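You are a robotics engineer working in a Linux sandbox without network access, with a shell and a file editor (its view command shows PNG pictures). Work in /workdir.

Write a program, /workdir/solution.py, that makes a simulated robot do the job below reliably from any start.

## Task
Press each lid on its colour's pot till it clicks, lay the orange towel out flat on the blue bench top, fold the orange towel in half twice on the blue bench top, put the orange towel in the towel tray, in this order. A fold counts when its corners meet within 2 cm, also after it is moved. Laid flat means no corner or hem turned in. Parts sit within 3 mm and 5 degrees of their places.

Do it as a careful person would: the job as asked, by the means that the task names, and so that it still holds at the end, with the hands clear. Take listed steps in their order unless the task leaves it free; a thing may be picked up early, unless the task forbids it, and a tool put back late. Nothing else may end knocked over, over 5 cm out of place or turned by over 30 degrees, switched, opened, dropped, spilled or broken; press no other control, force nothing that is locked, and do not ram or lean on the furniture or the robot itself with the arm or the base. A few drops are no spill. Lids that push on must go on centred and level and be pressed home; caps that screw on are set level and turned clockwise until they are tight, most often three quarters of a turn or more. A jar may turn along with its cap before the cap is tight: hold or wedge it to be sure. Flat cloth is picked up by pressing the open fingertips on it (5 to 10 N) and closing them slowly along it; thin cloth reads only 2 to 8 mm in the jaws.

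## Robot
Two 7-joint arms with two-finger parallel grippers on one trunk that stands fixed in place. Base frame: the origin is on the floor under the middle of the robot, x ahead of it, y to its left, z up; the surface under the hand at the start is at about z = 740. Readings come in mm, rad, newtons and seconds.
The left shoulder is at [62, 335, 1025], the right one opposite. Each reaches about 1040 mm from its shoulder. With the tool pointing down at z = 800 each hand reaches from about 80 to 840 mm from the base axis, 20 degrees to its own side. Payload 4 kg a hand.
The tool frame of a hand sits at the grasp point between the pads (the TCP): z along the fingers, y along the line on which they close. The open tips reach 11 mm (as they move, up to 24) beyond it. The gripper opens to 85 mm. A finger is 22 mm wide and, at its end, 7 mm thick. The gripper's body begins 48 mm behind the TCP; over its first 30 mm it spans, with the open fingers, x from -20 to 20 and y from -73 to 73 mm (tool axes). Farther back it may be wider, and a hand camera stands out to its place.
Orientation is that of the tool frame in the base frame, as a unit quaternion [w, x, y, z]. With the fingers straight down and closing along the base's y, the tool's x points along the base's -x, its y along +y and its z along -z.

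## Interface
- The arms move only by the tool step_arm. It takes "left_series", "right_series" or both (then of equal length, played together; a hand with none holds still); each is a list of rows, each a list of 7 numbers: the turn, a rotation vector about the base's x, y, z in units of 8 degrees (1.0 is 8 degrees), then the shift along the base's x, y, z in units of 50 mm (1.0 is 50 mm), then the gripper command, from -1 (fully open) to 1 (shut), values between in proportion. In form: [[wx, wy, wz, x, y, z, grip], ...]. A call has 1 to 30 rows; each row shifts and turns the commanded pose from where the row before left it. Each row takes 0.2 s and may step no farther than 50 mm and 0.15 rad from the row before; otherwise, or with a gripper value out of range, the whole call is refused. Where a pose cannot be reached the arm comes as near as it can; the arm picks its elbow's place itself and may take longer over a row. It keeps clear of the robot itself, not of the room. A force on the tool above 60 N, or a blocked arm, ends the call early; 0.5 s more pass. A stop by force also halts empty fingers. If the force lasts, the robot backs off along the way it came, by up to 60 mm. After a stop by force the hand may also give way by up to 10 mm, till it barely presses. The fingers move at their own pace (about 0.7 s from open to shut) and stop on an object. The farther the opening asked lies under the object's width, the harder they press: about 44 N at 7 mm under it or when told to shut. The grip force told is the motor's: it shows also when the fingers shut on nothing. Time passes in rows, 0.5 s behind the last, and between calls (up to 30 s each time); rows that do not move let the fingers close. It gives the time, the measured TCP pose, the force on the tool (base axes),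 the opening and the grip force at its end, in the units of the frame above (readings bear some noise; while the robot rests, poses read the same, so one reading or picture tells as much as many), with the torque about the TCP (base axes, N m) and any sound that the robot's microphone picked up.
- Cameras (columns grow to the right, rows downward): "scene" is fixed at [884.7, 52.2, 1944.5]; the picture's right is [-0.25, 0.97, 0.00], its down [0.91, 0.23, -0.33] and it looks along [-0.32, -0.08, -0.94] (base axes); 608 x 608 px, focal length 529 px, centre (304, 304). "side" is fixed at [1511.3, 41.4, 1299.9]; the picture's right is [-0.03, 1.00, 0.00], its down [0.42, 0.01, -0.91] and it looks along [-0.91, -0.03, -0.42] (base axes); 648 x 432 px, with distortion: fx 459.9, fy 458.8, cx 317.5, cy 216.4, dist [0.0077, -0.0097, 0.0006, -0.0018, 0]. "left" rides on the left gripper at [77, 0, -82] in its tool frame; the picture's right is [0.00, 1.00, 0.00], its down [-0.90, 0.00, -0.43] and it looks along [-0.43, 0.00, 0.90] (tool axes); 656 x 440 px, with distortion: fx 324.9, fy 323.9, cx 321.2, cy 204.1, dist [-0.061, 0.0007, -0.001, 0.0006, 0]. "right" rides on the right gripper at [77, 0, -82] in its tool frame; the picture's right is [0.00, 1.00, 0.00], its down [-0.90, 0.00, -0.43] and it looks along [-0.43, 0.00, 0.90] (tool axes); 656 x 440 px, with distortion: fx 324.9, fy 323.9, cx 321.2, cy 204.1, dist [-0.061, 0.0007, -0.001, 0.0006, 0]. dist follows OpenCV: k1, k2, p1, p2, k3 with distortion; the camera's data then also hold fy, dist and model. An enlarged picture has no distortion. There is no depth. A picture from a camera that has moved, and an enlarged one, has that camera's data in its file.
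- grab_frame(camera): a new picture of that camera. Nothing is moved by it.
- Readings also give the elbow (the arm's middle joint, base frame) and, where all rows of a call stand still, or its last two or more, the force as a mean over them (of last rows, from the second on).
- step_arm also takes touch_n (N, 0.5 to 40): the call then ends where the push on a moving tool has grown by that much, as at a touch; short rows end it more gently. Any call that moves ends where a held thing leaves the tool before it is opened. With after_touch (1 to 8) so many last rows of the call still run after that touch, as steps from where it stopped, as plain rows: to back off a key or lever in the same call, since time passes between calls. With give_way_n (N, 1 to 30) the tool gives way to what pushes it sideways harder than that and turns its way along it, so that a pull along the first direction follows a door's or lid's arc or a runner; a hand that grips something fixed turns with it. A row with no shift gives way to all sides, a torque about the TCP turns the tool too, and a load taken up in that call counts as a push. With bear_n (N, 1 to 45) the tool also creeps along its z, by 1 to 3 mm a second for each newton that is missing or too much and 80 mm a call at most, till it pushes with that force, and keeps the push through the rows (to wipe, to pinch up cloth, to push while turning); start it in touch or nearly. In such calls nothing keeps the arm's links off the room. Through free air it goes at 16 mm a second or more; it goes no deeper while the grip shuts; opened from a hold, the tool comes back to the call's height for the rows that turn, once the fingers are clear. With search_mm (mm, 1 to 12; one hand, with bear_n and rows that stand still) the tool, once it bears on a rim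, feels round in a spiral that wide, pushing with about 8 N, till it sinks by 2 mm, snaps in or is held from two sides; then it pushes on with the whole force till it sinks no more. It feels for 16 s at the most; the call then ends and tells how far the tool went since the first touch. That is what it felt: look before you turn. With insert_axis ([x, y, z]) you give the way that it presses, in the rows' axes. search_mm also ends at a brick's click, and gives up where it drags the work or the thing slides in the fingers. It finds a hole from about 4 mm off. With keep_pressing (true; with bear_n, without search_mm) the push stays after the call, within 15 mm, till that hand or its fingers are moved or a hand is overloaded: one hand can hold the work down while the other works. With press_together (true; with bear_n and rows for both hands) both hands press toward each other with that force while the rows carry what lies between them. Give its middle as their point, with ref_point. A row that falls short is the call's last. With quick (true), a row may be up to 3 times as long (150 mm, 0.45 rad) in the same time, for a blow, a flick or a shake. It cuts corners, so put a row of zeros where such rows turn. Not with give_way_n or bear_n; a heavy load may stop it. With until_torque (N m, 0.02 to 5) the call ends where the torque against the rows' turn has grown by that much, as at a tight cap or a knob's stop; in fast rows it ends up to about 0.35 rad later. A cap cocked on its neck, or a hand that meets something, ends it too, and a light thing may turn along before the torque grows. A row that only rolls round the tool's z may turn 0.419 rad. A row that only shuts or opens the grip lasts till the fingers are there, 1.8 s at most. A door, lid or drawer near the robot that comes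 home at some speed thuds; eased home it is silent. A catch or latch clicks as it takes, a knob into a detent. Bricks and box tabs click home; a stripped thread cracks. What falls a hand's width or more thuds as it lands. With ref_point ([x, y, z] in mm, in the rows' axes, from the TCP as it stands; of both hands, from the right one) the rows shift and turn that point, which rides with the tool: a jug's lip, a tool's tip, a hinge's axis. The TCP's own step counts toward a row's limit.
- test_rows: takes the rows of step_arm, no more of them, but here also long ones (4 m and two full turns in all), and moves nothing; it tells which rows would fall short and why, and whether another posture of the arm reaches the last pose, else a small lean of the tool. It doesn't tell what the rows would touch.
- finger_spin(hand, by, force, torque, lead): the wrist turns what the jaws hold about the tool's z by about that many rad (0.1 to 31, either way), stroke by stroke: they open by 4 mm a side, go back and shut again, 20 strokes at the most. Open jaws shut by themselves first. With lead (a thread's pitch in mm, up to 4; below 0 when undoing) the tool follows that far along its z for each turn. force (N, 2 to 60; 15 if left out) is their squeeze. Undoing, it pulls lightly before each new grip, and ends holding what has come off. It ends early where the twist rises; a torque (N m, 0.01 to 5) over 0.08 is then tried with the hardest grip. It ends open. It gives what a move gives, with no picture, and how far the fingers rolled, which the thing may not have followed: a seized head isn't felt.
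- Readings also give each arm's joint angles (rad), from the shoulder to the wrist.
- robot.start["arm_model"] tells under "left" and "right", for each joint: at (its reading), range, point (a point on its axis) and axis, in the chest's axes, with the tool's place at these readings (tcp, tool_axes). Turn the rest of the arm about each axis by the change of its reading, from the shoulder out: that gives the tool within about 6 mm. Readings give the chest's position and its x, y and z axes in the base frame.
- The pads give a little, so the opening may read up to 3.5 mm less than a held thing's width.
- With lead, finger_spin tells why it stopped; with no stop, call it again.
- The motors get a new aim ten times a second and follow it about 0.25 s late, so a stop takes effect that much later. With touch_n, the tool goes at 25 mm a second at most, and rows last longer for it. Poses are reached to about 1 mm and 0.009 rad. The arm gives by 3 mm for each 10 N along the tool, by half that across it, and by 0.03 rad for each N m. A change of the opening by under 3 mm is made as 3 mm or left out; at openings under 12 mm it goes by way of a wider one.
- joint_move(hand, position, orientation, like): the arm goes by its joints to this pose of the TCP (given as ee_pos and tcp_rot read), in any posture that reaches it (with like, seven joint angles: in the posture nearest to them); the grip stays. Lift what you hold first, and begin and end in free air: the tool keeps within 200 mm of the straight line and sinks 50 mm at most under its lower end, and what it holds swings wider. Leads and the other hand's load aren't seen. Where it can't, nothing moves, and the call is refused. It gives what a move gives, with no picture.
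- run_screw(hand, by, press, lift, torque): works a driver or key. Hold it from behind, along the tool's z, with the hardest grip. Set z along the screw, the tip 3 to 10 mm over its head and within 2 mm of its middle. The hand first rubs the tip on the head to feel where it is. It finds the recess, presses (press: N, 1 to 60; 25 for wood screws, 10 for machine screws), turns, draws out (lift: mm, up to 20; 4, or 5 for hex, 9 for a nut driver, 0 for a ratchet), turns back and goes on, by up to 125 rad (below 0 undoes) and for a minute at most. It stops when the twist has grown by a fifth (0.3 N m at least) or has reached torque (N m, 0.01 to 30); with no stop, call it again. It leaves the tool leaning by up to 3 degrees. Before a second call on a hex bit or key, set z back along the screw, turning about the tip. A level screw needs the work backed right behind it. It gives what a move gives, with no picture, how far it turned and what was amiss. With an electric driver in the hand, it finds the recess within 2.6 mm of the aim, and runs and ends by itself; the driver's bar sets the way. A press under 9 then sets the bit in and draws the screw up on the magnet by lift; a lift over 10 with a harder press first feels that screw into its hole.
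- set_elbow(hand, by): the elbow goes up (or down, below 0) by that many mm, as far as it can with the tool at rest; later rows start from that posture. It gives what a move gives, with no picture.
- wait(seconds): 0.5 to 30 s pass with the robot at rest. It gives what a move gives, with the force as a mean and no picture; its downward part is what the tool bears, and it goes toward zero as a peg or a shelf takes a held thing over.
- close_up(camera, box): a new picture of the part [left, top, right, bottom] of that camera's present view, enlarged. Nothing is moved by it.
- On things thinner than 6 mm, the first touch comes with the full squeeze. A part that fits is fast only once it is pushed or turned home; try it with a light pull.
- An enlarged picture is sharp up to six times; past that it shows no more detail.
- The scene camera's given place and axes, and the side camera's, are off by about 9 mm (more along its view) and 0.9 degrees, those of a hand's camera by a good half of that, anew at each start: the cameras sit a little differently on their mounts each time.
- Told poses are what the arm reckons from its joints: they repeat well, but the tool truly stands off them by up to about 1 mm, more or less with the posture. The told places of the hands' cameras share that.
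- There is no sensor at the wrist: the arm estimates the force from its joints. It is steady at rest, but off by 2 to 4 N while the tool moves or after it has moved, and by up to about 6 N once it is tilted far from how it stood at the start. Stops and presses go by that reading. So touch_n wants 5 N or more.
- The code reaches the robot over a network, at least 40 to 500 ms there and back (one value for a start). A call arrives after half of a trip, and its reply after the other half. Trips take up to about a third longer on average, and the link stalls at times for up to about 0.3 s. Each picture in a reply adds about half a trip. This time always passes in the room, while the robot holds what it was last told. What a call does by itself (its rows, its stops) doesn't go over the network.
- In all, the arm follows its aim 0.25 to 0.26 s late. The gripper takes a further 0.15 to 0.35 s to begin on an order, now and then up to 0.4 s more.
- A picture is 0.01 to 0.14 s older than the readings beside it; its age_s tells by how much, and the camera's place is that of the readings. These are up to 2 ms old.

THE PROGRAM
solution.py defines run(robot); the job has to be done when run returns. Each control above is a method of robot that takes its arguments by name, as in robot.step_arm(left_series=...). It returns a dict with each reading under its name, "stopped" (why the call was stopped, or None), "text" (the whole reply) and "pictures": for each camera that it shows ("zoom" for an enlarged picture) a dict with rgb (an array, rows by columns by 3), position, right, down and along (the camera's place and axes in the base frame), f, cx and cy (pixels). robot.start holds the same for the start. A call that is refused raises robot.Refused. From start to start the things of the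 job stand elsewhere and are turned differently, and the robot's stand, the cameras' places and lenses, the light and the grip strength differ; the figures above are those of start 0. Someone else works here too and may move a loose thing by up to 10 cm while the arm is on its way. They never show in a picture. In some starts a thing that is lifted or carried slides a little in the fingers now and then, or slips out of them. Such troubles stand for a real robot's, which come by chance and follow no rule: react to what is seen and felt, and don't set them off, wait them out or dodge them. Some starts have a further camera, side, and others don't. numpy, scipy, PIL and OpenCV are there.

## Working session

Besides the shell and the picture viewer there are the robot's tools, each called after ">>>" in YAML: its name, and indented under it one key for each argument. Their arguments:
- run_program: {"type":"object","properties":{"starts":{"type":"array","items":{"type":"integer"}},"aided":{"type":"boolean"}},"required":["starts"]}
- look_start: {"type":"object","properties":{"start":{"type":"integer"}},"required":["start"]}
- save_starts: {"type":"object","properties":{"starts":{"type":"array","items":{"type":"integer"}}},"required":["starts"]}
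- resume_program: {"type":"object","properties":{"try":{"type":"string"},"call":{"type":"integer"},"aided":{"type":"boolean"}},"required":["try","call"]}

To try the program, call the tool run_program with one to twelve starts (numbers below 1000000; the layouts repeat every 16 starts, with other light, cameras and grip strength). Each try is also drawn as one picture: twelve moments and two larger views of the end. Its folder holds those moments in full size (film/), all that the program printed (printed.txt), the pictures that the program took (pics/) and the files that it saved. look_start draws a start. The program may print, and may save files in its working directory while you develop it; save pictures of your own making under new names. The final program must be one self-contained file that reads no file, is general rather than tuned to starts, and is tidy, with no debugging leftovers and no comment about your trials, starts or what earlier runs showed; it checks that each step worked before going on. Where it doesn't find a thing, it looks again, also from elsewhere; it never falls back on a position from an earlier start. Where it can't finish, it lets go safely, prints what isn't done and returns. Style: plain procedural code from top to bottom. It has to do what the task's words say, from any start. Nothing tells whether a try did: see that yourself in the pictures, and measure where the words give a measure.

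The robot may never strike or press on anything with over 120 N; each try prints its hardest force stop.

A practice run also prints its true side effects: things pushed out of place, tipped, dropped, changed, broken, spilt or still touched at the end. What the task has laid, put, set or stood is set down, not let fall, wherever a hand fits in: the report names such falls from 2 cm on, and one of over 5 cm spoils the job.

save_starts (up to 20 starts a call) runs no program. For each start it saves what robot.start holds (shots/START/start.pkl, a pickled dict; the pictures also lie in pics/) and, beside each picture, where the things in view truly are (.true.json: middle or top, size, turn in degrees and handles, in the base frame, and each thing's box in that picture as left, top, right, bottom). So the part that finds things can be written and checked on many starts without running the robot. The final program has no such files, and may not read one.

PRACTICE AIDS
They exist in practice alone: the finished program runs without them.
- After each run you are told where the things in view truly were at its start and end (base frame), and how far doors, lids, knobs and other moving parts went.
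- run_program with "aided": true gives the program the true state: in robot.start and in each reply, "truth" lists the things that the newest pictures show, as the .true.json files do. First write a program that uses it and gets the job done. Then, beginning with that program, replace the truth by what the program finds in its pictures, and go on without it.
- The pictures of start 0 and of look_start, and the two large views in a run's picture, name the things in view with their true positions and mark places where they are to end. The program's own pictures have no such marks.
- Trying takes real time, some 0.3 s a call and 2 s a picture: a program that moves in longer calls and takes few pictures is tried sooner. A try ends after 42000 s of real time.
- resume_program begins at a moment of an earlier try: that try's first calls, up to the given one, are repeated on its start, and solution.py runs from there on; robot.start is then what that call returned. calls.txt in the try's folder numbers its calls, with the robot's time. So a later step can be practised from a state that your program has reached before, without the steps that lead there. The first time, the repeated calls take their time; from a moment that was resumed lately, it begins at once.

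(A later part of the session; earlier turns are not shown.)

```bash
cd /workdir && cat src/70_fold.py src/90_run.py
```

```text
# ---------------------------------------------------------------- folding it and putting it away

FOLDED_ONCE = np.array([TOWEL_WIDTH, TOWEL_LENGTH / 2])
FOLDED_TWICE = np.array([TOWEL_LENGTH / 2, TOWEL_WIDTH / 2])
GRIP_MARGIN = 20.0                   # between a hold on a crease and the towel's edge
EDGE_DEPTH = 31.0                    # how far in from its side the folded towel is held
TOWEL_TIME = 850.0                   # seconds after which no fresh attempt at the towel is begun

# Ways to leave a hold, as steps outward, upward and in the opening: tipping its ridge over, or letting it sink.
TIPPING = ((5, 0, 10), (10, 1, 20), (15, 2, 30), (22, 5, 30), (29, 9, 30), (34, 16, 30), (36, 32, 30), (36, 60, 30))
SINKING = ((4, 0, 10), (9, 0, 20), (14, 0, 30), (19, 0, 40), (19, 4, 40), (19, 12, 40), (19, 24, 40), (19, 40, 40))


def neatly_folded(shape, sizes, slack=0):
    """Whether the layers lie on each other so well that they cover hardly more than one of them does."""
    excess = shape["sizes"] - sizes
    return max(-excess.min() - 20, excess.max() - 12, *(shape["ends"] - 21), *(shape["gaps"] - 14), 4 * shape["stray"] - 16) < slack


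def leave_holds(ways):
    """Lets go with each hand by its steps, in its outward direction."""
    tracks = [[leant_out(hand, shifted(aim[hand], [*(way * outward), rise], opening)) for way, rise, opening in steps]
              for hand, (outward, steps) in ways.items()]
    move(*[dict(zip(ways, poses)) for poses in zip(*tracks)])
    report('released')  #dev


def fold_across(plan):
    """Folds the flat towel hem to hem, with the crease away from the robot; gives its plan."""
    for _ in range(3):
        shape = shape_of(plan)
        if not lies_flat(shape):
            break
        along, line = shape["along"], left_of(shape["along"])
        ends = {hand: shape["centre"] + SIDE[hand] * line * (TOWEL_WIDTH / 2 - GRIP_MARGIN) for hand in HANDS}
        if pinch({hand: (on_stripe(plan, end, -along), -along, -SIDE[hand] * line) for hand, end in ends.items()}, 8, plan):
            crease, span = strip_place(max(232, 560 - state["near"])), held_line()[1]
            path = laying_path(crease, heading(0), TOWEL_LENGTH / 2 - 8)
            hoist(path[0][0], path[0][1] + 18, span, 90)
            carry(both_holding(*path[0], span), {"rows": 3}, step=20)
            carry(*[both_holding(*station, span) for station in path[1:]], step=18)
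            leave_holds(dict.fromkeys(HANDS, (heading(0), TIPPING)))
            return overview(430, crease - [100, 0])
        plan = overview()
    raise Lost


def sweep_poses(hand, edge, inward, depth, yaw, pile, most, lean):
    """Poses that keep a fingertip `depth` in from an edge, on cloth `pile` high, while the other sweeps in on the bench.

    The hand tilts by `most` at the most for that, and leans along the edge as near to `lean` as its reach allows.
    """
    along, widest = left_of(inward), min(depth + 16, OPEN)
    for slant in sorted(range(-40, 41, 2), key=lambda slant: abs(slant - along @ lean)):
        poses = []
        for width in np.linspace(widest, 0, round(widest / 6) + 1):
            tilt = min(most, np.degrees(np.arctan(pile / (width + 7))))
            at = tips_pose(edge + (depth - width / 2) * inward, 0, yaw, width, slant * along + tilt * inward)
            poses.append(shifted(at, [0, 0, 11 * (np.sin(np.radians(abs(slant))) - np.sin(np.radians(length(at[3:5])))) - 2]))
        if all(within_reach(hand, at) for at in (shifted(poses[0], [0, 0, 45]), shifted(poses[-1], [0, 0, EASING]))):
            return poses
    raise Lost


def take_edges(plan, edges, line, least):
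    """Takes all layers of the towel at an edge with each hand; tells whether the jaws read `least` or more.

    Loose layers do not follow a pinch from above, so one fingertip pins them and the other sweeps them up against it.
    """
    places = {hand: edge[0] + edge[2] * edge[1] for hand, edge in edges.items()}
    leans = {hand: at[3:5] for hand, at in kept_apart(places, lambda hand, lean: sweep_poses(hand, *edges[hand], lean)[-1]).items()}
    tracks = {hand: sweep_poses(hand, *edge, leans[hand]) for hand, edge in edges.items()}
    if not touch_down({hand: track[0] for hand, track in tracks.items()}, 12, plan):
        return False
    report('down')  #dev
    rows = max(map(len, tracks.values()))
    legs = [{hand: shifted(track[max(0, row + len(track) - rows)], [0, 0, aim[hand][2] - track[0][2]]) for hand, track in tracks.items()}
            for row in range(1, rows)]
    move({"rows": 2}, *legs, bear_n=8)
    report('shut')  #dev
    ease_up({hand: (places[hand], None, -SIDE[hand] * line) for hand in edges})
    report('eased')  #dev
    if all(thickness(hand) >= least[hand] for hand in edges):
        return True
    move(legs[-1], *legs[-2::-1], step=8)
    withdraw(edges)
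    return False


def press_ridge(hand, outward):
    """Flattens what is left of a hold on an edge, from where the hand has left it."""
    at = aim[hand]
    report('before press')  #dev
    move({hand: shifted(at, [*(8 * outward), -16])}, {hand: shifted(at, [*(14 * outward), -44]), "step": 6}, {"rows": 2}, step=20)
    report('pressed')  #dev
    move({hand: shifted(at, [*(14 * outward), 0])}, step=20)
    report('after press')  #dev


def turned(vector, angle):
    return vector[0] * heading(angle) + vector[1] * heading(angle + 90)


def side_holds(holds, corner, angle, way, height):
    """Poses that hold the towel's side `way` to the left of where it would lie with its corner at that place and angle.

    The left hand has the stiff first crease, which hangs from higher up, so it stays lower.
    """
    places = {hand: corner + turned(hold + [0, way], angle) for hand, hold in holds.items()}
    heights = {"right": height, "left": height - np.interp(height, (20, 110), (0, 29))}
    return kept_apart(places, lambda hand, lean: holding(hand, places[hand], heights[hand], -SIDE[hand] * heading(angle), lean))


def free_corner(expected, angle):
    """Place and angle of the hems' corner of the lower half, as the right hand sees it past the cloth that it holds."""
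    for corner in corners_of(plan_of(snap("right"))):
        note('corner', np.round(corner['tip']), round(angle_of(corner['inward']) - 45, 1), corner['flaws'])  #dev
        if length(corner["tip"] - expected) < 60 and corner["inward"] @ heading(angle + 45) > 0.94:
            return corner["tip"], angle_of(corner["inward"]) - 45
    return expected, angle


def lay_doubled(holds, start, start_angle):
    """Lays the hanging towel's lower half down to the left, then comes back and puts the held corners on the free ones."""
    corner, angle = np.array([start[0], state["middle"] - 17]), 0
    carry({hand: leant_out(hand, shifted(aim[hand], [0, 0, 20])) for hand in HANDS}, step=10)
    carry(*[side_holds(holds, start + part * (corner - [0, 148] - start), (1 - part) * start_angle, 0, 40 + part * 242)
            for part in np.linspace(0.2, 1, 5)], {"rows": 3}, step=30)
    report('hanging')  #dev
    for stations in (((-148, 264), (-24, 238), (20, 216), (62, 172)), ((94, 134), (92, 126), (56, 82))):
        carry(*[side_holds(holds, corner, angle, *station) for station in stations], step=18)
        report('station')  #dev
        corner, angle = free_corner(corner, angle)
    carry(*[side_holds(holds, corner, angle, *station) for station in ((26, 42), (-4, 9))], step=15)
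    report('laid')  #dev
    leave_holds({"left": (heading(angle), TIPPING), "right": (heading(angle - 90), SINKING)})
    press_ridge("right", heading(angle - 90))
    return corner + turned(FOLDED_TWICE / 2, angle)


def fold_again(plan):
    """Folds the doubled towel side to side, with the crease to the left; gives its plan."""
    for count in range(4):
        shape = shape_of(plan)
        if not neatly_folded(shape, FOLDED_ONCE, 14 if count else 0):
            break
        angle = wrap(angle_of(shape["along"]) + 90, 180)
        line, across = heading(angle), heading(angle + 90)
        hem, crease = (nearest(shape["corners"], shape["centre"] + way * line - 110 * across, 200) for way in (-100, 100))
        edges = {"right": (hem + 14 * line, across, EDGE_DEPTH + 1, angle + 180, 2.5, 8),
                 "left": (crease + GRIP_MARGIN * across, heading(angle + 170), 22, angle + 260, 2.5, 4)}
        if take_edges(plan, edges, line, {"right": 3.3, "left": 1.0}):
            holds = {hand: turned(fingertips(hand)[:2] - hem, -angle) for hand in HANDS}
            return overview(400, lay_doubled(holds, hem, angle))
        plan = overview(430, shape["centre"])
    raise Lost


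def lay_in_tray(lying):
    """Lifts the towel, which lies along that direction, by its far end and trails it in over the tray's near rim."""
    centre, along, _ = state["tray"]
    start = fingertips("left")[:2]
    carry({"left": leant_out("left", shifted(aim["left"], [0, 0, 20]))}, step=10)
    carry(*[{"left": holding("left", start - way * lying, height, -lying)} for way, height in ((35, 115), (85, 195), (110, 250))], step=24)
    report('hanging')  #dev
    carry({"left": holding("left", centre - 205 * along, 250, -along)}, step=30)
    for way, height in ((-205, 198), (-130, 190), (-60, 150), (10, 85), (72, 13)): carry({"left": holding("left", centre + way * along, height, -along)}, step=16); report('station')  #dev
    report('laid')  #dev
    leave_holds({"left": (along, SINKING)})
    press_ridge("left", along)


def put_in_tray(plan):
    """Takes the folded towel by its first crease into the tray, and checks that it lies there as neatly."""
    find_tray([state["tray"][0]] + tray_spots())
    for count in range(4):
        shape = shape_of(plan)
        if not neatly_folded(shape, FOLDED_TWICE, 8 if count else 0):
            break
        along = shape["along"]
        edge = shape["centre"] + along * shape["sizes"][0] / 2
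        if take_edges(plan, {"left": (edge, -along, 33, angle_of(along) + 90, 4, 6)}, along, {"left": 3.0}):
            lay_in_tray(along)
            shape = shape_of(overview(400, state["tray"][0]))
            if neatly_folded(shape, FOLDED_TWICE, 2) and max(outside("tray", corner) for corner in shape["corners"]) < 0:
                return
            break
        plan = overview(400, shape["centre"])
    raise Lost


def see_to_towel():
    """Spreads, folds and puts away the towel, beginning again wherever a step has gone wrong."""
    find_free_strip()
    state["deadline"] = state["reply"]["time"] + TOWEL_TIME
    for attempt in range(5):
        plan = spread_towel(stacked=attempt > 0)
        note('STAGE flat')  #dev
        try:
            plan = fold_across(plan)
            note('STAGE fold1')  #dev
            plan = fold_again(plan)
            note('STAGE fold2')  #dev
            put_in_tray(plan)
            note('STAGE tray')  #dev
            return
        except Lost:
            note('LOST', __import__('traceback').format_exc().split('File')[-2:])  #dev
            put_down()
    raise Trouble("the towel did not come out neatly folded")


def run(robot):
    robot = Trace(robot); globals()['note'] = robot.note  #dev
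    take_over(robot)
    steps = [(cap_pots, "pressing all lids on"), (see_to_towel, "spreading and folding the towel and putting it in the tray")]
    try:
        while steps:
            steps[0][0]()
            del steps[0]
        print("The lids are on, and the towel lies folded in the tray.")
    except Trouble as trouble:
        print(f"Stopped, as {trouble}. Not done:", "; ".join(words for _, words in steps))
    for hand in HANDS:
        park(hand)


def side_view():  #dev
    if 'side' in state["robot"].start["pictures"]: state["robot"].grab_frame(camera="side")  #dev
def report(tag):  #dev
    for t in state['reply'].get('truth', []):  #dev
        if t['name'] == 'orange towel':  #dev
            o = np.array(t['own_corners']); d = lambda i, j: round(length(o[i] - o[j]))  #dev
            note('REPORT', tag, 'hems', d(0, 1), d(3, 2), 'sides', d(0, 3), d(1, 2), 'diag', d(0, 2), d(1, 3), 'top', t['top_z'], 'open', t['lies_open'], np.round(o - [0, 0, 740]).astype(int).tolist())  #dev
```

```bash
cd /workdir && cat dev/common.py dev/lg.py dev/exp32.py dev/exp31.py dev/zs.py dev/expA.py; cat dev/70_twohandB.txt | head -80
```

```text
def truth(name):
    for t in state['reply'].get('truth',[]):
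        if t['name']==name: return t
def own(): return np.array(truth('orange towel')['own_corners'])
def dev_zone():
    import os,json,glob
    n=int(os.getcwd().split('start')[-1]); state['n']=n; T={}
    for f in sorted(glob.glob(f'/workdir/shots/{n%16}/pics/*.true.json')):
        d=json.load(open(f)); T.update({t['name']:t for t in (d if isinstance(d,list) else d['things'])})
    b=T['blue bench top']['top']; t=T['tray']; a=np.radians(t['yaw'])
    edge=t['top'][1]-120*abs(np.sin(a))-150*abs(np.cos(a))
    state['near']=b[0]-359; state['middle']=(edge+b[1]-270)/2; state['T']=T; state['rack']=(np.array([state['near']+199,b[1]-300]),heading(0),np.array([152,30]))
    state['tray']=(np.array(t['top'][:2]),heading(wrap(t['yaw']+90,180)),np.array([150,120])); state['twist']={h:180 for h in HANDS}; state['deadline']=1e9
def dev_start(robot,resume=False):
    import pickle
    robot = Trace(robot); globals()['note'] = robot.note
    if resume:
        state.update(robot=robot,reply=robot.start,told='')
        for h in HANDS:
            aim[h]=pose((0,0),0,bearing(h,reading(h,'ee_pos'))+180,0 if thickness(h)<12 else thickness(h)); adopt_measured_pose(h)
    else: take_over(robot)
    dev_zone(); M=pickle.load(open('/workdir/dev/mounts.pkl','rb'))
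    if state['n'] in M: mount.update(M[state['n']])
    else: survey()
def rel(tag,mid=None,line=None):
    if mid is None: mid,_,line=held_line()
    o=own(); a=heading(line); note('REL',tag,[(round((p[:2]-mid)@a),round((p[:2]-mid)@left_of(a)),round(p[2]-740)) for p in o],'most',round(max(length(p-q) for p in o for q in o)),'flat',round(max(length((p-q)[:2]) for p in o for q in o)),'top',truth('orange towel')['top_z'],[(thickness(h),float(reading(h,'grasp_force')),float(reading(h,'ft_force')[2])) for h in HANDS])
def pics():
    for h in HANDS: state['robot'].grab_frame(camera=h)
    side_view()
def slant_pose(hand,target,distance,extra,turn=0):
    out=bearing(hand,target)+turn; at=pose((0,0),0,out+180,OPEN,(23+extra)*heading(out))
    at[:3]=target-tool_axes(at)@(CAMERA_PLACE+distance*SIGHT_LINE); return at
def zoom(hand,target,half=55):
    v=snap(hand); c=to_pixels(v,target)[0]; c=np.clip(c,[half*1.5,half],[655-half*1.5,439-half])
    state['robot'].close_up(camera=hand,box=[int(c[0]-half*1.5),int(c[1]-half),int(c[0]+half*1.5),int(c[1]+half)])
def moved(tag,o0):
    note('MOVED',tag,np.round(own()-o0).astype(int).tolist(),'top',truth('orange towel')['top_z'],[(thickness(h),float(reading(h,'grasp_force'))) for h in HANDS],np.round(fingertips('right'),1))
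def side_zoom(target,half=45):
    if 'side' not in state['cams']: return
    p=state['cams']['side']; d=np.array(target)-p['position']; z=d@np.array(p['along'])
    c=np.array([p['cx']+p['f']*(d@np.array(p['right']))/z,p['cy']+p['f']*(d@np.array(p['down']))/z])
    state['robot'].close_up(camera='side',box=[int(c[0]-half*1.5),int(c[1]-half),int(c[0]+half*1.5),int(c[1]+half)])
def cams(robot):
    state['cams']={}
    for c in ('side','scene'):
        try: state['cams'][c]=state['robot'].grab_frame(camera=c)['pictures'][c]
        except state['robot'].Refused: pass
def lg(tag):
    o=own(); f=fingertips('right')
    note('LG',tag,'tips',np.round(f-[0,0,740]).astype(int).tolist(),np.round(fingertips('left')-[0,0,740]).astype(int).tolist(),'c0,c3,c2,c1',[np.round(o[i]-[0,0,740]).astype(int).tolist() for i in (0,3,2,1)],'most',round(max(length(p-q) for p in o for q in o)),'top',truth('orange towel')['top_z']-740,[(thickness(h),float(reading(h,'grasp_force'))) for h in HANDS],'leans',np.round(aim['right'][3:5]),np.round(aim['left'][3:5]))
def report(tag):
    if truth('orange towel'): lg(tag)
    if not state.get('tr'): return
    h='left'
    if tag in('eased','laid','hanging','down'): state['robot'].grab_frame(camera=h)
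    if tag in('station','hanging','eased','down','shut','released','after press'): side_zoom(fingertips(h)*[1,1,.5]+[0,0,370],26+(fingertips(h)[2]-740)/5)
def run(robot):
    dev_start(robot,True); state['near']=321.; state['middle']=-86.5; cams(robot); state['tr']=0
    plan=overview(400,np.array([461.,-61])); shape=shape_of(plan); along=shape['along']; across=left_of(along)
    loose=nearest(shape['corners'],shape['centre']+100*along-70*across,200)
    edge=loose+24*across; target=np.array([*(loose-14*along),748.])
    out=angle_of(across); at=pose((0,0),0,out+180,OPEN,(23+52)*heading(out))
    at=pose((0,0),0,out+180,OPEN,50*heading(out)); at[:3]=target-tool_axes(at)@(CAMERA_PLACE+215*unit([0.12,0,1]))
    note('cam',np.round(at),within_reach('right',at),np.round(at[:3]+tool_axes(at)@CAMERA_PLACE))
    travel('right',at)
    track=sweep_poses('left',edge,-along,31,angle_of(along)+270 if 0 else angle_of(along)+90,4,6,np.zeros(2))
    touch_down({'left':track[0]},12); lg('down'); zoom('right',target,42)
    dz=aim['left'][2]-track[0][2]
    for part in (track[1:4],track[4:5],track[5:6],track[6:7],track[7:]):
        move({'rows':1},*[{'left':shifted(p,[0,0,dz])} for p in part],bear_n=8); lg('closing'); zoom('right',target,42)
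    ease_up({'left':(edge,None,-along)}); lg('eased'); zoom('right',target,42)
    start=fingertips('left')[:2]
    move({'left':holding('left',start-8*along,45,-along)},step=12); lg('up'); zoom('right',target+[-15,0,20],60)
    park('right'); state['tr']=1
    lay_in_tray(along); shape_of(overview(400,state['tray'][0]))
def run(robot):
    dev_start(robot,True); state['near']=321.; state['middle']=-86.5; cams(robot)
    plan=plan_of(snap('left'))
    try:
        plan=fold_again(plan); note('STAGE fold2'); state['tr']=1; put_in_tray(plan); note('STAGE tray')
    except Lost: note('LOST',__import__('traceback').format_exc().split('File')[-2:])
"""zs.py RUN pattern cols width: sheet of a try's pictures"""
import sys,glob,cv2,numpy as np
fs=sorted(glob.glob(f'/workdir/runs/{sys.argv[1]}/pics/*{sys.argv[2]}*.png')); cols=int(sys.argv[3]); W=int(sys.argv[4])
if len(sys.argv)>5: fs=eval('fs['+sys.argv[5]+']')
ims=[]
for f in fs:
    im=cv2.imread(f); H=int(W*0.67); im=cv2.resize(im,(W,H),interpolation=cv2.INTER_AREA); cv2.putText(im,f.split('/')[-1],(4,16),0,.5,(0,255,255),2); ims.append(im)
while len(ims)%cols: ims.append(ims[0]*0)
cv2.imwrite('/workdir/v/a.png',np.vstack([np.hstack(ims[i:i+cols]) for i in range(0,len(ims),cols)])); print(len(fs))
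TOWEL_TIME = 170
def run(robot):
    robot = Trace(robot); globals()['note'] = robot.note
    take_over(robot); raise_elbow('right'); note('elbow',reading('right','elbow')); state['inject'] = 1.8
    for step in (cap_pots, see_to_towel):
        try: step(); print('done', step.__name__)
        except Trouble as t: print('TROUBLE', t); park('right')
    for hand in HANDS: park(hand)


# ---------------------------------------------------------------- folding it and putting it away

FOLDED_ONCE = np.array([TOWEL_WIDTH, TOWEL_LENGTH / 2])
FOLDED_TWICE = np.array([TOWEL_LENGTH / 2, TOWEL_WIDTH / 2])
GRIP_MARGIN = 20.0                   # between a hold on a crease and the towel's edge
EDGE_DEPTH = 31.0                    # how far in from its side the folded towel is held
TOWEL_TIME = 850.0                   # seconds after which no fresh attempt at the towel is begun

# Ways to leave a hold, as steps outward, upward and in the opening: tipping its ridge over, or letting it sink.
TIPPING = ((5, 0, 10), (10, 1, 20), (15, 2, 30), (22, 5, 30), (29, 9, 30), (34, 16, 30), (36, 32, 30), (36, 60, 30))
SINKING = ((4, 0, 10), (9, 0, 20), (14, 0, 30), (19, 0, 40), (19, 4, 40), (19, 12, 40), (19, 24, 40), (19, 40, 40))


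def neatly_folded(shape, sizes, slack=0):
    """Whether the layers lie on each other so well that they cover hardly more than one of them does."""
    excess = shape["sizes"] - sizes
    return max(-excess.min() - 20, excess.max() - 12, *(shape["ends"] - 21), *(shape["gaps"] - 14), 4 * shape["stray"] - 16) < slack


def leave_holds(ways):
    """Lets go with each hand by its steps, in its outward direction."""
    tracks = [[leant_out(hand, shifted(aim[hand], [*(way * outward), rise], opening)) for way, rise, opening in steps]
              for hand, (outward, steps) in ways.items()]
    move(*[dict(zip(ways, poses)) for poses in zip(*tracks)])
    report('released')  #dev


def fold_across(plan):
    """Folds the flat towel hem to hem, with the crease away from the robot; gives its plan."""
    for _ in range(3):
        shape = shape_of(plan)
        if not lies_flat(shape):
            break
        along, line = shape["along"], left_of(shape["along"])
        ends = {hand: shape["centre"] + SIDE[hand] * line * (TOWEL_WIDTH / 2 - GRIP_MARGIN) for hand in HANDS}
        if pinch({hand: (on_stripe(plan, end, -along), -along, -SIDE[hand] * line) for hand, end in ends.items()}, 8, plan):
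            crease, span = strip_place(max(232, 560 - state["near"])), held_line()[1]
            path = laying_path(crease, heading(0), TOWEL_LENGTH / 2 - 8)
            hoist(path[0][0], path[0][1] + 18, span, 90)
            carry(both_holding(*path[0], span), {"rows": 3}, step=20)
            carry(*[both_holding(*station, span) for station in path[1:]], step=18)
            leave_holds(dict.fromkeys(HANDS, (heading(0), TIPPING)))
            return overview(430, crease - [100, 0])
        plan = overview()
    raise Lost


def sweep_poses(hand, edge, inward, depth, yaw, pile, most, lean):
    """Poses that keep a fingertip `depth` in from an edge, on cloth `pile` high, while the other sweeps in on the bench.

    The hand tilts by `most` at the most for that, and leans along the edge as near to `lean` as its reach allows.
    """
    along, widest = left_of(inward), min(depth + 16, OPEN)
    for slant in sorted(range(-40, 41, 2), key=lambda slant: abs(slant - along @ lean)):
        poses = []
        for width in np.linspace(widest, 0, round(widest / 6) + 1):
            tilt = min(most, np.degrees(np.arctan(pile / (width + 7))))
            at = tips_pose(edge + (depth - width / 2) * inward, 0, yaw, width, slant * along + tilt * inward)
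            poses.append(shifted(at, [0, 0, 11 * (np.sin(np.radians(abs(slant))) - np.sin(np.radians(length(at[3:5])))) - 2]))
        if all(within_reach(hand, at) for at in (shifted(poses[0], [0, 0, 45]), shifted(poses[-1], [0, 0, EASING]))):
            return poses
    raise Lost


def take_edges(plan, edges, line, least):
    """Takes all layers of the towel at an edge with each hand; tells whether the jaws read `least` or more.

    Loose layers do not follow a pinch from above, so one fingertip pins them and the other sweeps them up against it.
    """
    places = {hand: edge[0] + edge[2] * edge[1] for hand, edge in edges.items()}
    leans = {hand: at[3:5] for hand, at in kept_apart(places, lambda hand, lean: sweep_poses(hand, *edges[hand], lean)[-1]).items()}
    tracks = {hand: sweep_poses(hand, *edge, leans[hand]) for hand, edge in edges.items()}
    if not touch_down({hand: track[0] for hand, track in tracks.items()}, 12, plan):
        return False
    report('down')  #dev
    rows = max(map(len, tracks.values()))
    legs = [{hand: shifted(track[max(0, row + len(track) - rows)], [0, 0, aim[hand][2] - track[0][2]]) for hand, track in tracks.items()}
            for row in range(1, rows)]
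```

```bash
cd /workdir && cat src/35_bench.py src/40_towelsight.py
```

```text
# ---------------------------------------------------------------- the free strip of bench

TRAY_RIM, TRAY_HALF = BENCH + 35, np.array([150.0, 120.0])
RACK_HALF = np.array([152.0, 30.0])
PLAN_ORIGIN, PLAN_SHAPE = np.array([150, -650]), (900, 1400)


def disc_kernel(radius):
    return cv2.getStructuringElement(cv2.MORPH_ELLIPSE, (2 * radius + 1, 2 * radius + 1))


def look_down(hand, place, distance):
    """A view from straight above a place, its long side along x and the fingers out of the way."""
    park(OTHER[hand])
    target = place + [0, SIDE[hand] * distance / 10]
    return look(hand, target, BENCH, distance, -SIDE[hand] * 90 - bearing(hand, target))


def redrawn(view, z):
    """The level z of a view as seen from above at 1 mm a cell, rows along x and columns along y."""
    rows, columns = (size // 5 for size in PLAN_SHAPE)
    cells = np.stack(np.mgrid[:rows, :columns], -1) * 5 + 2 + PLAN_ORIGIN
    pixels = to_pixels(view, np.dstack([cells, np.full((rows, columns), z)])).reshape(rows, columns, 2)
    return cv2.remap(view["rgb"], cv2.resize(pixels.astype(np.float32), PLAN_SHAPE[::-1]), None, cv2.INTER_LINEAR)


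def largest_outline(mask, least_area):
    """The places round the largest patch of a redrawn view."""
    return max(outlines(mask, least_area), key=cv2.contourArea, default=np.zeros((0, 2)))[:, ::-1] + 1.0 * PLAN_ORIGIN


def box_round(points):
    """Centre, long axis (pointing ahead) and sizes of the smallest rectangle round some points."""
    centre, sizes, angle = cv2.minAreaRect(points.astype(np.float32))
    return np.array(centre), heading(wrap(angle + 90 * (sizes[0] < sizes[1]), 180)), np.sort(sizes)[::-1]


def tones(rgb):
    """How much bluer and how much lighter than the bench each cell is."""
    red, green, blue = np.moveaxis(np.log(rgb + 0.02), -1, 0)
    lit = rgb.max(-1) > 0.2
    bench = lit & (np.abs(blue - red - np.percentile((blue - red)[lit], 75)) < 0.08)
    return blue - red - np.median((blue - red)[bench]), green - np.median(green[bench])


def find_tray(spots):
    """Looks down on these spots till it has the white tray squarely below the camera."""
    for distance in (520, 440):
        for spot in spots:
            for _ in range(3):
                blueness, lightness = tones(redrawn(look_down("left", spot, distance), TRAY_RIM))
                white = (np.abs(blueness + 0.39) < 0.31) & (lightness > np.maximum(-0.05, 0.2 + blueness))
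                outline = largest_outline(cv2.morphologyEx(white.astype(np.uint8), cv2.MORPH_OPEN, disc_kernel(1)), 15000)
                if len(outline) == 0:
                    break
                centre, along, sizes = box_round(outline)
                note('tray', np.round(centre), round(angle_of(along)), np.round(sizes))  #dev
                if length(centre - spot) < 100 and np.abs(sizes - 2 * TRAY_HALF).max() < 14:
                    state["tray"] = (centre, along, TRAY_HALF)
                    return
                spot = centre
    raise Trouble("the tray was not found")


def find_near_edge():
    """Where the blue of the bench begins, coming from the robot."""
    for back in (60, 140, 0):
        spot = np.array([state["rack"][0][0] - back, state["middle"]])
        blueness, lightness = tones(redrawn(look_down("left", spot, 480), BENCH))
        column = int(spot[1] - PLAN_ORIGIN[1])
        blue = ((np.abs(blueness) < 0.14) & (lightness > -0.5))[:, column - 150:column + 50].mean(1) > 0.6
        first = np.argmax(np.convolve(blue, np.ones(12), "valid") == 12)
        if 0 < first < state["rack"][0][0] - RACK_HALF[0] - PLAN_ORIGIN[0] + 10:
            return float(PLAN_ORIGIN[0] + first)
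    raise Trouble("the bench's edge was not found")


def tray_spots():
    return [state["rack"][0] + offset for offset in ((70, 660), (70, 900), (300, 660), (70, 420), (300, 900))]


def find_free_strip():
    """Finds the strip between the pots' rack and the tray, and the bench's near edge."""
    pots = np.array(list(state["pots"].values()))
    state["rack"] = (pots.mean(0), np.linalg.svd(pots - pots.mean(0))[2][0], RACK_HALF)
    find_tray(tray_spots())
    bounds = [centre[1] + way * (half @ np.abs(along[::-1]))
              for (centre, along, half), way in ((state["rack"], 1), (state["tray"], -1))]
    state["middle"] = np.mean(bounds)
    state["near"] = find_near_edge()
    note('strip', state['near'], np.round(bounds))  #dev


def strip_place(depth, aside=0.0):
    """A place on the free strip, that far in from the near edge."""
    return np.array([state["near"] + depth, state["middle"] + aside])


def outside(box, place):
    """How far a place is outside the rack or the tray; below 0 inside."""
    centre, along, half_sizes = state[box]
    beyond = np.abs([(place - centre) @ along, (place - centre) @ left_of(along)]) - half_sizes
    return length(np.maximum(beyond, 0)) + min(beyond.max(), 0)


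def room_at(place):
    """How far a place is from the rack, the tray's walls and the near edge."""
    return min(place[0] - state["near"] + 12, outside("rack", place), abs(outside("tray", place) + 3) - 3)


# ---------------------------------------------------------------- seeing the towel

TOWEL_LENGTH, TOWEL_WIDTH = 426.0, 294.0


def plan_of(view, z=BENCH + 2):
    """Where a view shows orange, where cloth (stripes included) and where bare ground, and the towel's outline."""
    rgb = redrawn(view, z)
    hsv = cv2.cvtColor(rgb, cv2.COLOR_RGB2HSV)
    orange = tinted(hsv, 19, 10, 0.45)
    if orange.any():
        hue, saturation, brightness = np.median(hsv[orange], axis=0)
        orange = tinted(hsv, hue, 7, max(0.45, 0.68 * saturation)) & (hsv[..., 2] > 0.33 * brightness)
    orange = cv2.morphologyEx(orange.astype(np.uint8), cv2.MORPH_OPEN, disc_kernel(2))
    cloth = cv2.morphologyEx(orange, cv2.MORPH_CLOSE, disc_kernel(9))
    cloth = cv2.morphologyEx(cloth, cv2.MORPH_OPEN, disc_kernel(3))
    return {"orange": orange, "cloth": cloth, "bare": (cloth == 0) & (hsv[..., 2] > 0.25),
            "rgb": rgb,  #dev
            "outline": largest_outline(cloth, 2500)}


def share(plan, layer, places):
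    """The part of some places at which a layer of the plan is set."""
    rows, columns = np.round(np.reshape(places, (-1, 2)) - PLAN_ORIGIN).astype(int).T
    return plan[layer][rows.clip(0, PLAN_SHAPE[0] - 1), columns.clip(0, PLAN_SHAPE[1] - 1)].mean()


def patch(origin, first, first_steps, second, second_steps):
    return [origin + a * first + b * second for a in first_steps for b in second_steps]


def evenly_spaced(outline):
    closed = np.vstack([outline, outline[:1]])
    closed[1:-1] = (closed[:-2] + closed[1:-1] + closed[2:]) / 3
    run = np.append(0, np.cumsum(np.linalg.norm(np.diff(closed, axis=0), axis=1)))
    return np.column_stack([np.interp(np.arange(0, run[-1]), run, closed[:, axis]) for axis in (0, 1)])


def fit_line(points):
    """A point on the line, its direction from the first point to the last, and the scatter about it."""
    middle = points.mean(0)
    along, across = np.linalg.svd(points - middle, full_matrices=False)[2]
    return middle, along * np.sign(along @ (points[-1] - points[0])), np.std(points @ across)


def crossing(start, first, end, second):
    """Where the line from `start` along `first` meets that from `end` along `second`."""
    return start + first * np.linalg.solve(np.column_stack([first, -second]), end - start)[0]


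def stripe_mismatch(plan, start, hem, side):
    """Near 0 where the cloth is plain along that hem and then shows one stripe running with it."""
    profile = np.array([share(plan, "orange", patch(start, hem, range(7, 45, 2), side, [way])) for way in range(60)])
    stripe = 18 + np.argmin(profile[18:56])
    return profile[stripe] + 1 - profile[5:stripe - 10].mean()


def corners_of(plan):
    """The points that stick out of the towel's outline, those most like a corner of its own first.

    Each has its tip, the directions of its hem and side, and a flaw: under 1 for a corner that is square,
    has straight edges, lies clear on the bench and shows the first stripe along its hem.
    """
    if len(plan["outline"]) == 0:
        return []
    points = evenly_spaced(plan["outline"])
    before, after = np.roll(points, 28, 0), np.roll(points, -28, 0)
    bulge = np.linalg.norm(points - (before + after) / 2, axis=1)
    corners = []
    for index in np.argsort(-bulge):
        if bulge[index] < 9:
            break
        nearby = np.take(bulge, range(index - 20, index + 21), mode="wrap")
        if bulge[index] < nearby.max() or not share(plan, "cloth", (before[index] + after[index]) / 2):
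            continue
        (start, first, wobble), (end, second, waver) = (
            fit_line(np.take(points, index + way * np.arange(7, 52), 0, mode="wrap")) for way in (1, -1))
        skew = abs(np.degrees(np.arccos(np.clip(first @ second, -1, 1))) - 90)
        tip = points[index]
        if skew < 40:
            tip = crossing(start, first, end, second)
        mismatch, hem, side = min(((stripe_mismatch(plan, tip, hem, side), hem, side)
                                   for hem, side in ((first, second), (second, first))), key=lambda fit: fit[0])
        around = patch(tip, hem, range(0, 41, 8), side, [-8]) + patch(tip, side, range(0, 41, 8), hem, [-8])
        flaws = [skew / 20, max(wobble, waver) / 2.2, length(tip - points[index]) / 9, mismatch / 0.5,
                 (1 - share(plan, "bare", around)) / 0.4, 1.5 * (tip[0] < state["near"] + 6)]
        corners.append({"tip": tip if length(tip - points[index]) < 9 else points[index], "hem": hem, "side": side,
                        "inward": unit(hem + side), "flaw": max(flaws), "woven": max(flaws) < 1.3})
        corners[-1]['flaws'] = np.round(flaws, 2)  #dev
    return sorted(corners, key=lambda corner: corner["flaw"])


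def hem_end(plan, corner):
    """Follows a hem from its corner along the outline; gives its other end, or None if too little of it is bare."""
    points = evenly_spaced(plan["outline"])
    start = np.argmin(np.linalg.norm(points - corner["tip"], axis=1))
    track = max((np.take(points, start + way * np.arange(350), 0, mode="wrap") for way in (1, -1)),
                key=lambda track: (track[40] - track[0]) @ corner["hem"])
    for end in range(60, 330):
        back = unit(track[end - 55] - track[end])
        if unit(track[end] - track[end + 12]) @ back < np.cos(np.radians(40)):
            break
    sense = np.sign(left_of(corner["hem"]) @ corner["side"])
    stretches = [(track[way], unit(track[way + 50] - track[way])) for way in range(20, end - 80, 20)]
    striped = [stripe_mismatch(plan, place, hem, sense * left_of(hem)) < 0.5 for place, hem in stretches]
    tip, side = track[end + 4], -sense * left_of(back)
    if not 215 < length(tip - corner["tip"]) < TOWEL_WIDTH + 14 or np.mean(striped) < 0.8:
        return None
    return {"tip": tip, "hem": back, "side": side, "inward": unit(back + side), "flaw": 2.0, "woven": True}


def bare_hems(plan):
    """The hems that lie open to the hands, the best first, each as its clean corner and its other end."""
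    corners = corners_of(plan)
    hems = []
    for corner in corners:
        end = hem_end(plan, corner) if corner["flaw"] < 1.2 else None
        if end:
            match = [other for other in corners if length(other["tip"] - end["tip"]) < 16 and other["flaw"] < 1]
            hems.append((corner, match[0] if match and match[0]["hem"] @ end["hem"] > 0.8 else end))
    return sorted(hems, key=lambda hem: 20 * (hem[0]["flaw"] + hem[1]["flaw"]) - length(hem[0]["tip"] - hem[1]["tip"]))


def shape_of(plan):
    """The four-sided figure that the towel's edges make.

    It has a centre, a long axis, sizes and corners; `gaps` tells how far the cloth stays short of each corner,
    `ends` how much the lengths of facing edges differ, and `stray` how crooked the worst edge is.
    """
    points = evenly_spaced(plan["outline"])
    centre, along, sizes = box_round(points)
    edges = []
    for outward, half in zip((along, left_of(along), -along, -left_of(along)), np.tile(sizes / 2, 2)):
        ahead, aside = (points - centre) @ outward, (points - centre) @ left_of(outward)
        abreast = np.abs(aside) < 0.7 * (sizes.sum() / 2 - half)
        on_edge = abreast & (ahead > min(half / 2, ahead[abreast].max() - 10))
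        edges.append(fit_line(points[on_edge][np.argsort(aside[on_edge])]))
    corners = np.array([crossing(*edge[:2], *following[:2]) for edge, following in zip(edges, edges[1:] + edges[:1])])
    lengths = np.linalg.norm(corners - np.roll(corners, -1, 0), axis=1).reshape(2, 2)
    shape = {"centre": corners.mean(0), "along": unit(corners[0] - corners[1] + corners[3] - corners[2]),
             "sizes": lengths.mean(0), "ends": np.ptp(lengths, axis=0), "corners": corners,
             "gaps": np.linalg.norm(points - corners[:, None], axis=2).min(1), "stray": max(edge[2] for edge in edges)}
    note('shape', np.round(shape['centre']), round(angle_of(shape['along'])), *[np.round(shape[k], 1) for k in ('sizes', 'ends', 'gaps', 'stray')])  #dev
    return shape


def on_stripe(plan, place, across):
    """The place moved along `across` onto the middle of the stripe beside it."""
    ways = np.arange(-20, 21)
    pale = [1.001 - share(plan, "orange", patch(place, across, [way], left_of(across), range(-10, 11, 2)))
            for way in ways]
    return place + across * np.average(ways, weights=pale)


def edge_near(plan, place, inward):
    """The place moved along `inward` onto the edge of the cloth beside it."""
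    ways = np.arange(-32, 33)
    covered = sum(share(plan, "cloth", patch(place, inward, [way], left_of(inward), range(-12, 13, 2))) for way in ways)
    return place + inward * (ways[-1] + 1 - covered)


def undisturbed(plan, hands):
    """Whether these hands' cameras see the towel where the plan has it."""
    roomy = {"cloth": cv2.dilate(plan["cloth"], disc_kernel(12))}
    seen = [plan_of(snap(hand), BENCH + 4)["outline"] for hand in hands]
    note('undisturbed', [round(share(roomy, 'cloth', o), 3) if len(o) else None for o in seen])  #dev
    return all(len(outline) and share(roomy, "cloth", outline) > 0.9 for outline in seen)


def overview(distance=520.0, expected=None):
    """A plan of the whole towel, wherever it lies."""
    spots = [strip_place(*spot) for spot in ((230, 0), (230, 200), (230, -200), (430, 0), (230, 400), (230, -400))]
    for spot in spots if expected is None else [expected] + spots:
        for _ in range(3):
            plan = plan_of(look_down("left" if spot[1] > -120 else "right", spot, distance))
            if len(plan["outline"]) == 0:
                break
            seen = (plan["outline"].min(0) + plan["outline"].max(0)) / 2
            if abs(seen[1] - spot[1]) < 35 and abs(seen[0] - spot[0]) < 120:
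                break
            spot = seen
        if len(plan["outline"]):
            report('overview')  #dev
            return plan
    raise Trouble("the towel was not found")
```

```bash
cd /workdir && cat src/20_seeing.py src/60_spread.py
```

```text
# ---------------------------------------------------------------- seeing

def view_pose(hand, target, distance, turn=0.0):
    """The pose whose camera looks at a point from that distance, as steeply as the arm's reach lets it."""
    outward = bearing(hand, target)
    for extra in range(0, 60, 3):
        lean = 23 * heading(outward + turn) + extra * heading(outward)
        at = pose((0, 0), 0, outward + 180 + turn, OPEN, lean)
        at[:3] = target - tool_axes(at) @ (CAMERA_PLACE + distance * SIGHT_LINE)
        if within_reach(hand, at):
            break
    return at


def snap(hand):
    """A picture from the hand's camera, with the camera's place and axes put right."""
    move({hand: aim[hand]})
    picture = state["robot"].grab_frame(camera=hand)["pictures"][hand]
    tool = measured_axes(hand)
    told_axes = np.column_stack([picture["right"], picture["down"], picture["along"]])
    smooth = cv2.GaussianBlur(picture["rgb"], (0, 0), 0.8).astype(np.float32) / 255
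    return {
        "hand": hand, "tool": tool, "rgb": smooth, "hsv": cv2.cvtColor(smooth, cv2.COLOR_RGB2HSV),
        "place": np.array(picture["position"]) + tool @ mount[hand][:3],
        "axes": Rotation.from_rotvec(tool @ mount[hand][3:]).as_matrix() @ told_axes,
        "lens": np.array([[picture["f"], 0, picture["cx"]],
                          [0, picture.get("fy", picture["f"]), picture["cy"]], [0, 0, 1]], float),
        "distortion": np.array(picture.get("dist", np.zeros(5)), float)}


def look(hand, place, z, distance, turn=0.0):
    travel(hand, view_pose(hand, np.array([place[0], place[1], z]), distance, turn))
    return snap(hand)


def on_level(view, pixels, z):
    """Where the rays through these pixels meet the level z."""
    flat = cv2.undistortPoints(np.reshape(pixels, (-1, 1, 2)).astype(float), view["lens"], view["distortion"])
    rays = np.column_stack([flat[:, 0], np.ones(len(flat))]) @ view["axes"].T
    return view["place"][:2] + rays[:, :2] * (z - view["place"][2]) / np.minimum(rays[:, 2:], -0.05)


def to_pixels(view, points):
    local = (np.reshape(points, (-1, 3)) - view["place"]) @ view["axes"]
    flat = local[:, :2] / np.maximum(local[:, 2:], 1.0)
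    square = np.minimum((flat ** 2).sum(1, keepdims=True), 3.0)
    k1, k2, p1, p2, k3 = view["distortion"]
    bent = flat * (1 + square * (k1 + square * (k2 + square * k3)) + 2 * flat @ [[p2], [p1]]) + square * [p2, p1]
    return bent * np.diag(view["lens"])[:2] + view["lens"][:2, 2]


def sample(view, image, points):
    """The values of an image of this view at some points of the room."""
    columns, rows = np.round(to_pixels(view, points)).astype(int).T
    return image[rows.clip(0, image.shape[0] - 1), columns.clip(0, image.shape[1] - 1)]


def outlines(mask, least_area):
    found = cv2.findContours(mask.astype(np.uint8), cv2.RETR_EXTERNAL, cv2.CHAIN_APPROX_NONE)[0]
    return [outline[:, 0] for outline in found if cv2.contourArea(outline) > least_area]


def tinted(hsv, hue, spread, least_saturation):
    return (np.abs(wrap(hsv[..., 0] - hue)) < spread) & (hsv[..., 1] > least_saturation) & (hsv[..., 2] > 0.1)


def fit_circle(points):
    """Centre, radius and scatter of the circle through some points."""
    middle = points.mean(0)
    offsets = points - middle
    terms = np.column_stack([2 * offsets, np.ones(len(points))])
    centre = middle + np.linalg.lstsq(terms, (offsets ** 2).sum(1), rcond=None)[0][:2]
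    radii = np.linalg.norm(points - centre, axis=1)
    return centre, radii.mean(), radii.std()


# ---------------------------------------------------------------- laying it out flat

HEM_SPAN = TOWEL_WIDTH - 2 * SIDE_INSET   # between two holds on the corners of a hem
HEM_DROP = TOWEL_LENGTH - HEM_INSET - 8   # how far the towel hangs down from them
CLEAN = 0.8                               # the most flaw that a corner may have to be trusted as one of the towel's own


def hand_for(corner):
    """The hand that, holding this corner, has the hem hanging on the robot's side of its fingers."""
    return "left" if left_of(corner["hem"]) @ corner["side"] > 0 else "right"


def can_pinch(hand, corner):
    try:
        pressing_poses({hand: corner_grip(corner)}, PINCH_OPENING)
    except Lost:
        return False
    return True


def take_hold(plan, stacked, skip):
    """Pinches the towel at its best corner after `skip` of them; gives the hand, and whether that corner is clean."""
    corners = [corner for corner in corners_of(plan) if corner_grip(corner)]
    for corner in (corners[skip:] + corners[:skip])[:4]:
        fitting = hand_for(corner) if corner["woven"] else "left" if corner["inward"][1] < 0 else "right"
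        hand = fitting if can_pinch(fitting, corner) else OTHER[fitting]
        park(OTHER[hand])
        taken = take_corner(hand, corner, first_opening=PINCH_OPENING if corner["woven"] and not stacked else NIP_OPENING)
        if taken:
            return hand, taken["flaw"] < CLEAN and hand_for(taken) == hand
    raise Lost


def trail_out(hand):
    """Hangs the towel from a hand and trails it out on the bench; gives the corners at its end, the best first."""
    side = SIDE[hand]
    rise = leant_out(hand, shifted(aim[hand], [0, 0, max(0.0, 930 - aim[hand][2])]))
    carry({hand: rise}, {hand: holding(hand, strip_place(210, -side * 140), 530, (0, -side))}, {"rows": 3})
    carry({hand: holding(hand, strip_place(210, side * 120), 270, (0, -side))},
          {hand: holding(hand, strip_place(210, side * 225), 150, (0, -side))}, step=30)
    expected = strip_place(210, -side * 60)
    plan = plan_of(look(OTHER[hand], expected, BENCH, 400, side * 90 - bearing(OTHER[hand], expected)))
    trailing = [corner for corner in corners_of(plan)
                if length(corner["tip"] - fingertips(hand)[:2]) > 215 and side * corner["inward"][1] > -0.2]
    note('trailing', [(np.round(c['tip']), c['flaws']) for c in trailing])  #dev
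    return sorted(trailing, key=lambda corner: 40 * np.clip(corner["flaw"], 1, 2) + side * corner["tip"][1])


def leave_lying(hand):
    """Lowers a hold to the bench and lets go, without disturbing the rest of the towel."""
    park(OTHER[hand])
    place = np.clip(fingertips(hand)[:2], strip_place(0, -160), strip_place(600, 160))
    move({hand: holding(hand, place, 15, (0, -SIDE[hand]))}, step=30)
    let_go([hand])


def lay_as_triangle(keeper):
    """Lays the towel down from two opposite ends and lets go of one; the corners between point to the robot."""
    free, side = OTHER[keeper], SIDE[keeper]
    span = np.clip(held_line()[1] - 10, 240, 320)
    carry(both_holding(strip_place(200), 280, span), both_holding(strip_place(150), 390, span))
    span = tauten(strip_place(150), 390, 390)
    carry(both_holding(strip_place(20), 330, span), {"rows": 2}, step=25)
    side_view()  #dev
    aside = next((side * way for way in range(-20, 90, 10)
                  if room_at(strip_place(360, side * (way - span / 2))) > 60), side * 90)
    carry(both_holding(strip_place(125), 215, span), both_holding(strip_place(320, aside), 72, span),
          both_holding(strip_place(360, aside), 68, span), step=26)
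    carry({free: holding(free, strip_place(360, aside - side * (span / 2 - 15)), 20, (0, side))}, step=20)
    let_go([free])
    raise_elbow(keeper)


def take_other_end_of_hem(keeper):
    """Looks for the corner whose hem runs to the hand that holds the triangle, and pinches it with the other."""
    free, held = OTHER[keeper], fingertips(keeper)[:2]
    corners = corners_of(plan_of(look(free, held - [200, SIDE[keeper] * 150], BENCH, 380)))
    note('peaks', keeper, np.round(held), [(np.round(c['tip']), round(float(c['flaw']), 1), round(c['hem'] @ unit(held - c['tip']), 2), round(length(held - c['tip']))) for c in corners])  #dev
    for corner in corners:
        to_keeper = held - corner["tip"]
        if corner["woven"] and corner["hem"] @ unit(to_keeper) > 0.88 and 155 < length(to_keeper) < TOWEL_WIDTH + 5:
            return take_corner(free, corner) is not None
    return False


def take_hem_by_triangle(plan, stacked, skip):
    """Tries to get hold of both ends of a hem of the crumpled towel; where it cannot, it leaves cleaner corners bare."""
    keeper, trusted = take_hold(plan, stacked, skip)
    trailing = trail_out(keeper)
    trusted = trusted and thickness(keeper) < 3.5
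    note('keeper', keeper, trusted, thickness(keeper), [round(float(c['flaw']), 1) for c in trailing])  #dev
    if trusted or all(corner["flaw"] >= CLEAN for corner in trailing):
        if any(take_corner(OTHER[keeper], corner, deep=trusted) for corner in trailing[:2]):
            lay_as_triangle(keeper)
            if take_other_end_of_hem(keeper):
                return True
    leave_lying(keeper)
    return False


def take_bare_hem(ends):
    """Pinches both ends of a hem at once; tells whether it has them."""
    left, right = sorted(ends, key=lambda end: -end["tip"][1] - 0.15 * SIDE[hand_for(end)] * TOWEL_WIDTH / 2)
    return pinch({"left": corner_grip(left), "right": corner_grip(right)}, 24)


def lay_from_hem():
    """Lays the towel down toward the robot, till the held hem is past the bench's edge and can fall open there."""
    span = np.clip(held_line()[1], 200, HEM_SPAN - 8)
    hoist(strip_place(300), HEM_DROP + 45, span, 90)
    span = tauten(strip_place(300), HEM_DROP + 45, HEM_SPAN)
    path = laying_path(strip_place(-24), heading(180), HEM_DROP)
    carry(both_holding(path[0][0], HEM_DROP + 30, span), both_holding(*path[0], span), {"rows": 2}, step=25)
    side_view()  #dev
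    beyond = strip_place(max(-50, 212 - state["near"]))
    carry(*[both_holding(*station, span) for station in path[1:-1]], both_holding(beyond, 12, span), step=24)
    report('laid')  #dev
    let_go(HANDS)


def hangs_over_edge(outline):
    """Whether the towel lies open across the bench's near edge."""
    at_edge = outline[outline[:, 0] < state["near"] + 22]
    far_end = outline[outline[:, 0] > outline[:, 0].max() - 70]
    return len(at_edge) > 0 and np.ptp(at_edge[:, 1]) > 200 and np.ptp(far_end[:, 1]) > 250


def front():
    """How far in from the near edge the hands can work on a hem."""
    return max(28, 315 - state["near"])


def draw_in(plan):
    """Presses the shut fingertips on the towel's far end and slides it till all of it is on the bench."""
    shape = shape_of(plan)
    far = shape["corners"][np.argsort(shape["corners"][:, 0])[2:]]
    across = unit(far[0] - far[1]) * np.sign(far[0][1] - far[1][1])
    start, goal = far.mean(0) + 75 * left_of(across), strip_place(front() + TOWEL_LENGTH - 75)

    def pressing(part):
        way = unit(across + part * (heading(90) - across))
        return {hand: level_pose(hand, start + part * (goal - start) + SIDE[hand] * 122 * way, -2, 180, 0) for hand in HANDS}

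    touch_down(pressing(0), 12)
    move({"rows": 2}, *[{hand: shifted(at, [0, 0, 2]) for hand, at in pressing(part).items()}
                        for part in np.linspace(0.1, 1, 10)], step=16, bear_n=7)
    withdraw(HANDS)


def lies_flat(shape):
    """Whether the towel shows its full size, straight edges and all four corners."""
    full_size = np.all(shape["sizes"] > [TOWEL_LENGTH - 6, TOWEL_WIDTH - 15])
    return full_size and shape["ends"].max() < 14 and shape["gaps"].max() < 9 and shape["stray"] < 2.5


def nearly_flat(shape):
    return np.all(shape["sizes"] > [TOWEL_LENGTH - 70, TOWEL_WIDTH - 14]) and shape["stray"] < 4.2


def smooth_corners(shape):
    """Wipes out the corners that are curled or turned in, and the near hem if that is folded back."""
    along, folded_back = shape["along"], TOWEL_LENGTH - shape["sizes"][0]
    for end in (-1, 1):
        strokes = {}
        for corner, gap in zip(shape["corners"], shape["gaps"]):
            side = np.sign((corner - shape["centre"]) @ left_of(along))
            hand, outward = "left" if side > 0 else "right", unit(end * along + side * left_of(along))
            if end * (corner - shape["centre"]) @ along < 0:
                continue
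            if end < 0 and folded_back > 12:
                strokes[hand] = (corner + (folded_back + 26) * along - side * 30 * left_of(along), -along)
            elif gap > 6:
                strokes[hand] = (corner - max(70, 2 * gap + 26) * outward, outward)
        note('strokes', end, list(strokes))  #dev
        if strokes:
            for hand in set(HANDS) - set(strokes):
                park(hand)
            smooth_out(strokes, 14)


def spread_towel(stacked):
    """Lays the towel out flat, choosing each move by how it lies; gives its plan.

    `stacked` tells that it may still be folded, so that what looks like a corner is several of them.
    """
    draws = wipes = hem_grasps = losses = 0
    while True:
        plan = overview()
        shape = shape_of(plan)
        if lies_flat(shape):
            return plan
        stacked = stacked and not nearly_flat(shape)
        hems = [hem for hem in bare_hems(plan) if all(corner_grip(end) for end in hem)]
        try:
            if hangs_over_edge(plan["outline"]) and draws < 2 and not stacked:
                note('ACTION draw')  #dev
                draws += 1
                draw_in(plan)
            elif nearly_flat(shape) and wipes < 1:
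                note('ACTION smooth')  #dev
                wipes += 1
                smooth_corners(shape)
            elif state["reply"]["time"] > state["deadline"]:
                raise Trouble("the towel could not be laid out flat in time")
            else:
                note('ACTION', hem_grasps, [[(np.round(c['tip']), round(float(c['flaw']), 1)) for c in hem] for hem in hems])  #dev
                if hems and hem_grasps < 3 and not stacked:
                    hem_grasps += 1
                    held = take_bare_hem(hems[-1 if nearly_flat(shape) else 0])
                else:
                    hem_grasps = 0
                    held = take_hem_by_triangle(plan, stacked, losses % 3)
                stacked, losses = False, 0
                if held:
                    lay_from_hem()
                    draws = wipes = 0
        except Lost:
            note('LOST', __import__('traceback').format_exc().split('File')[-2:])  #dev
            losses += 1
            put_down()
```

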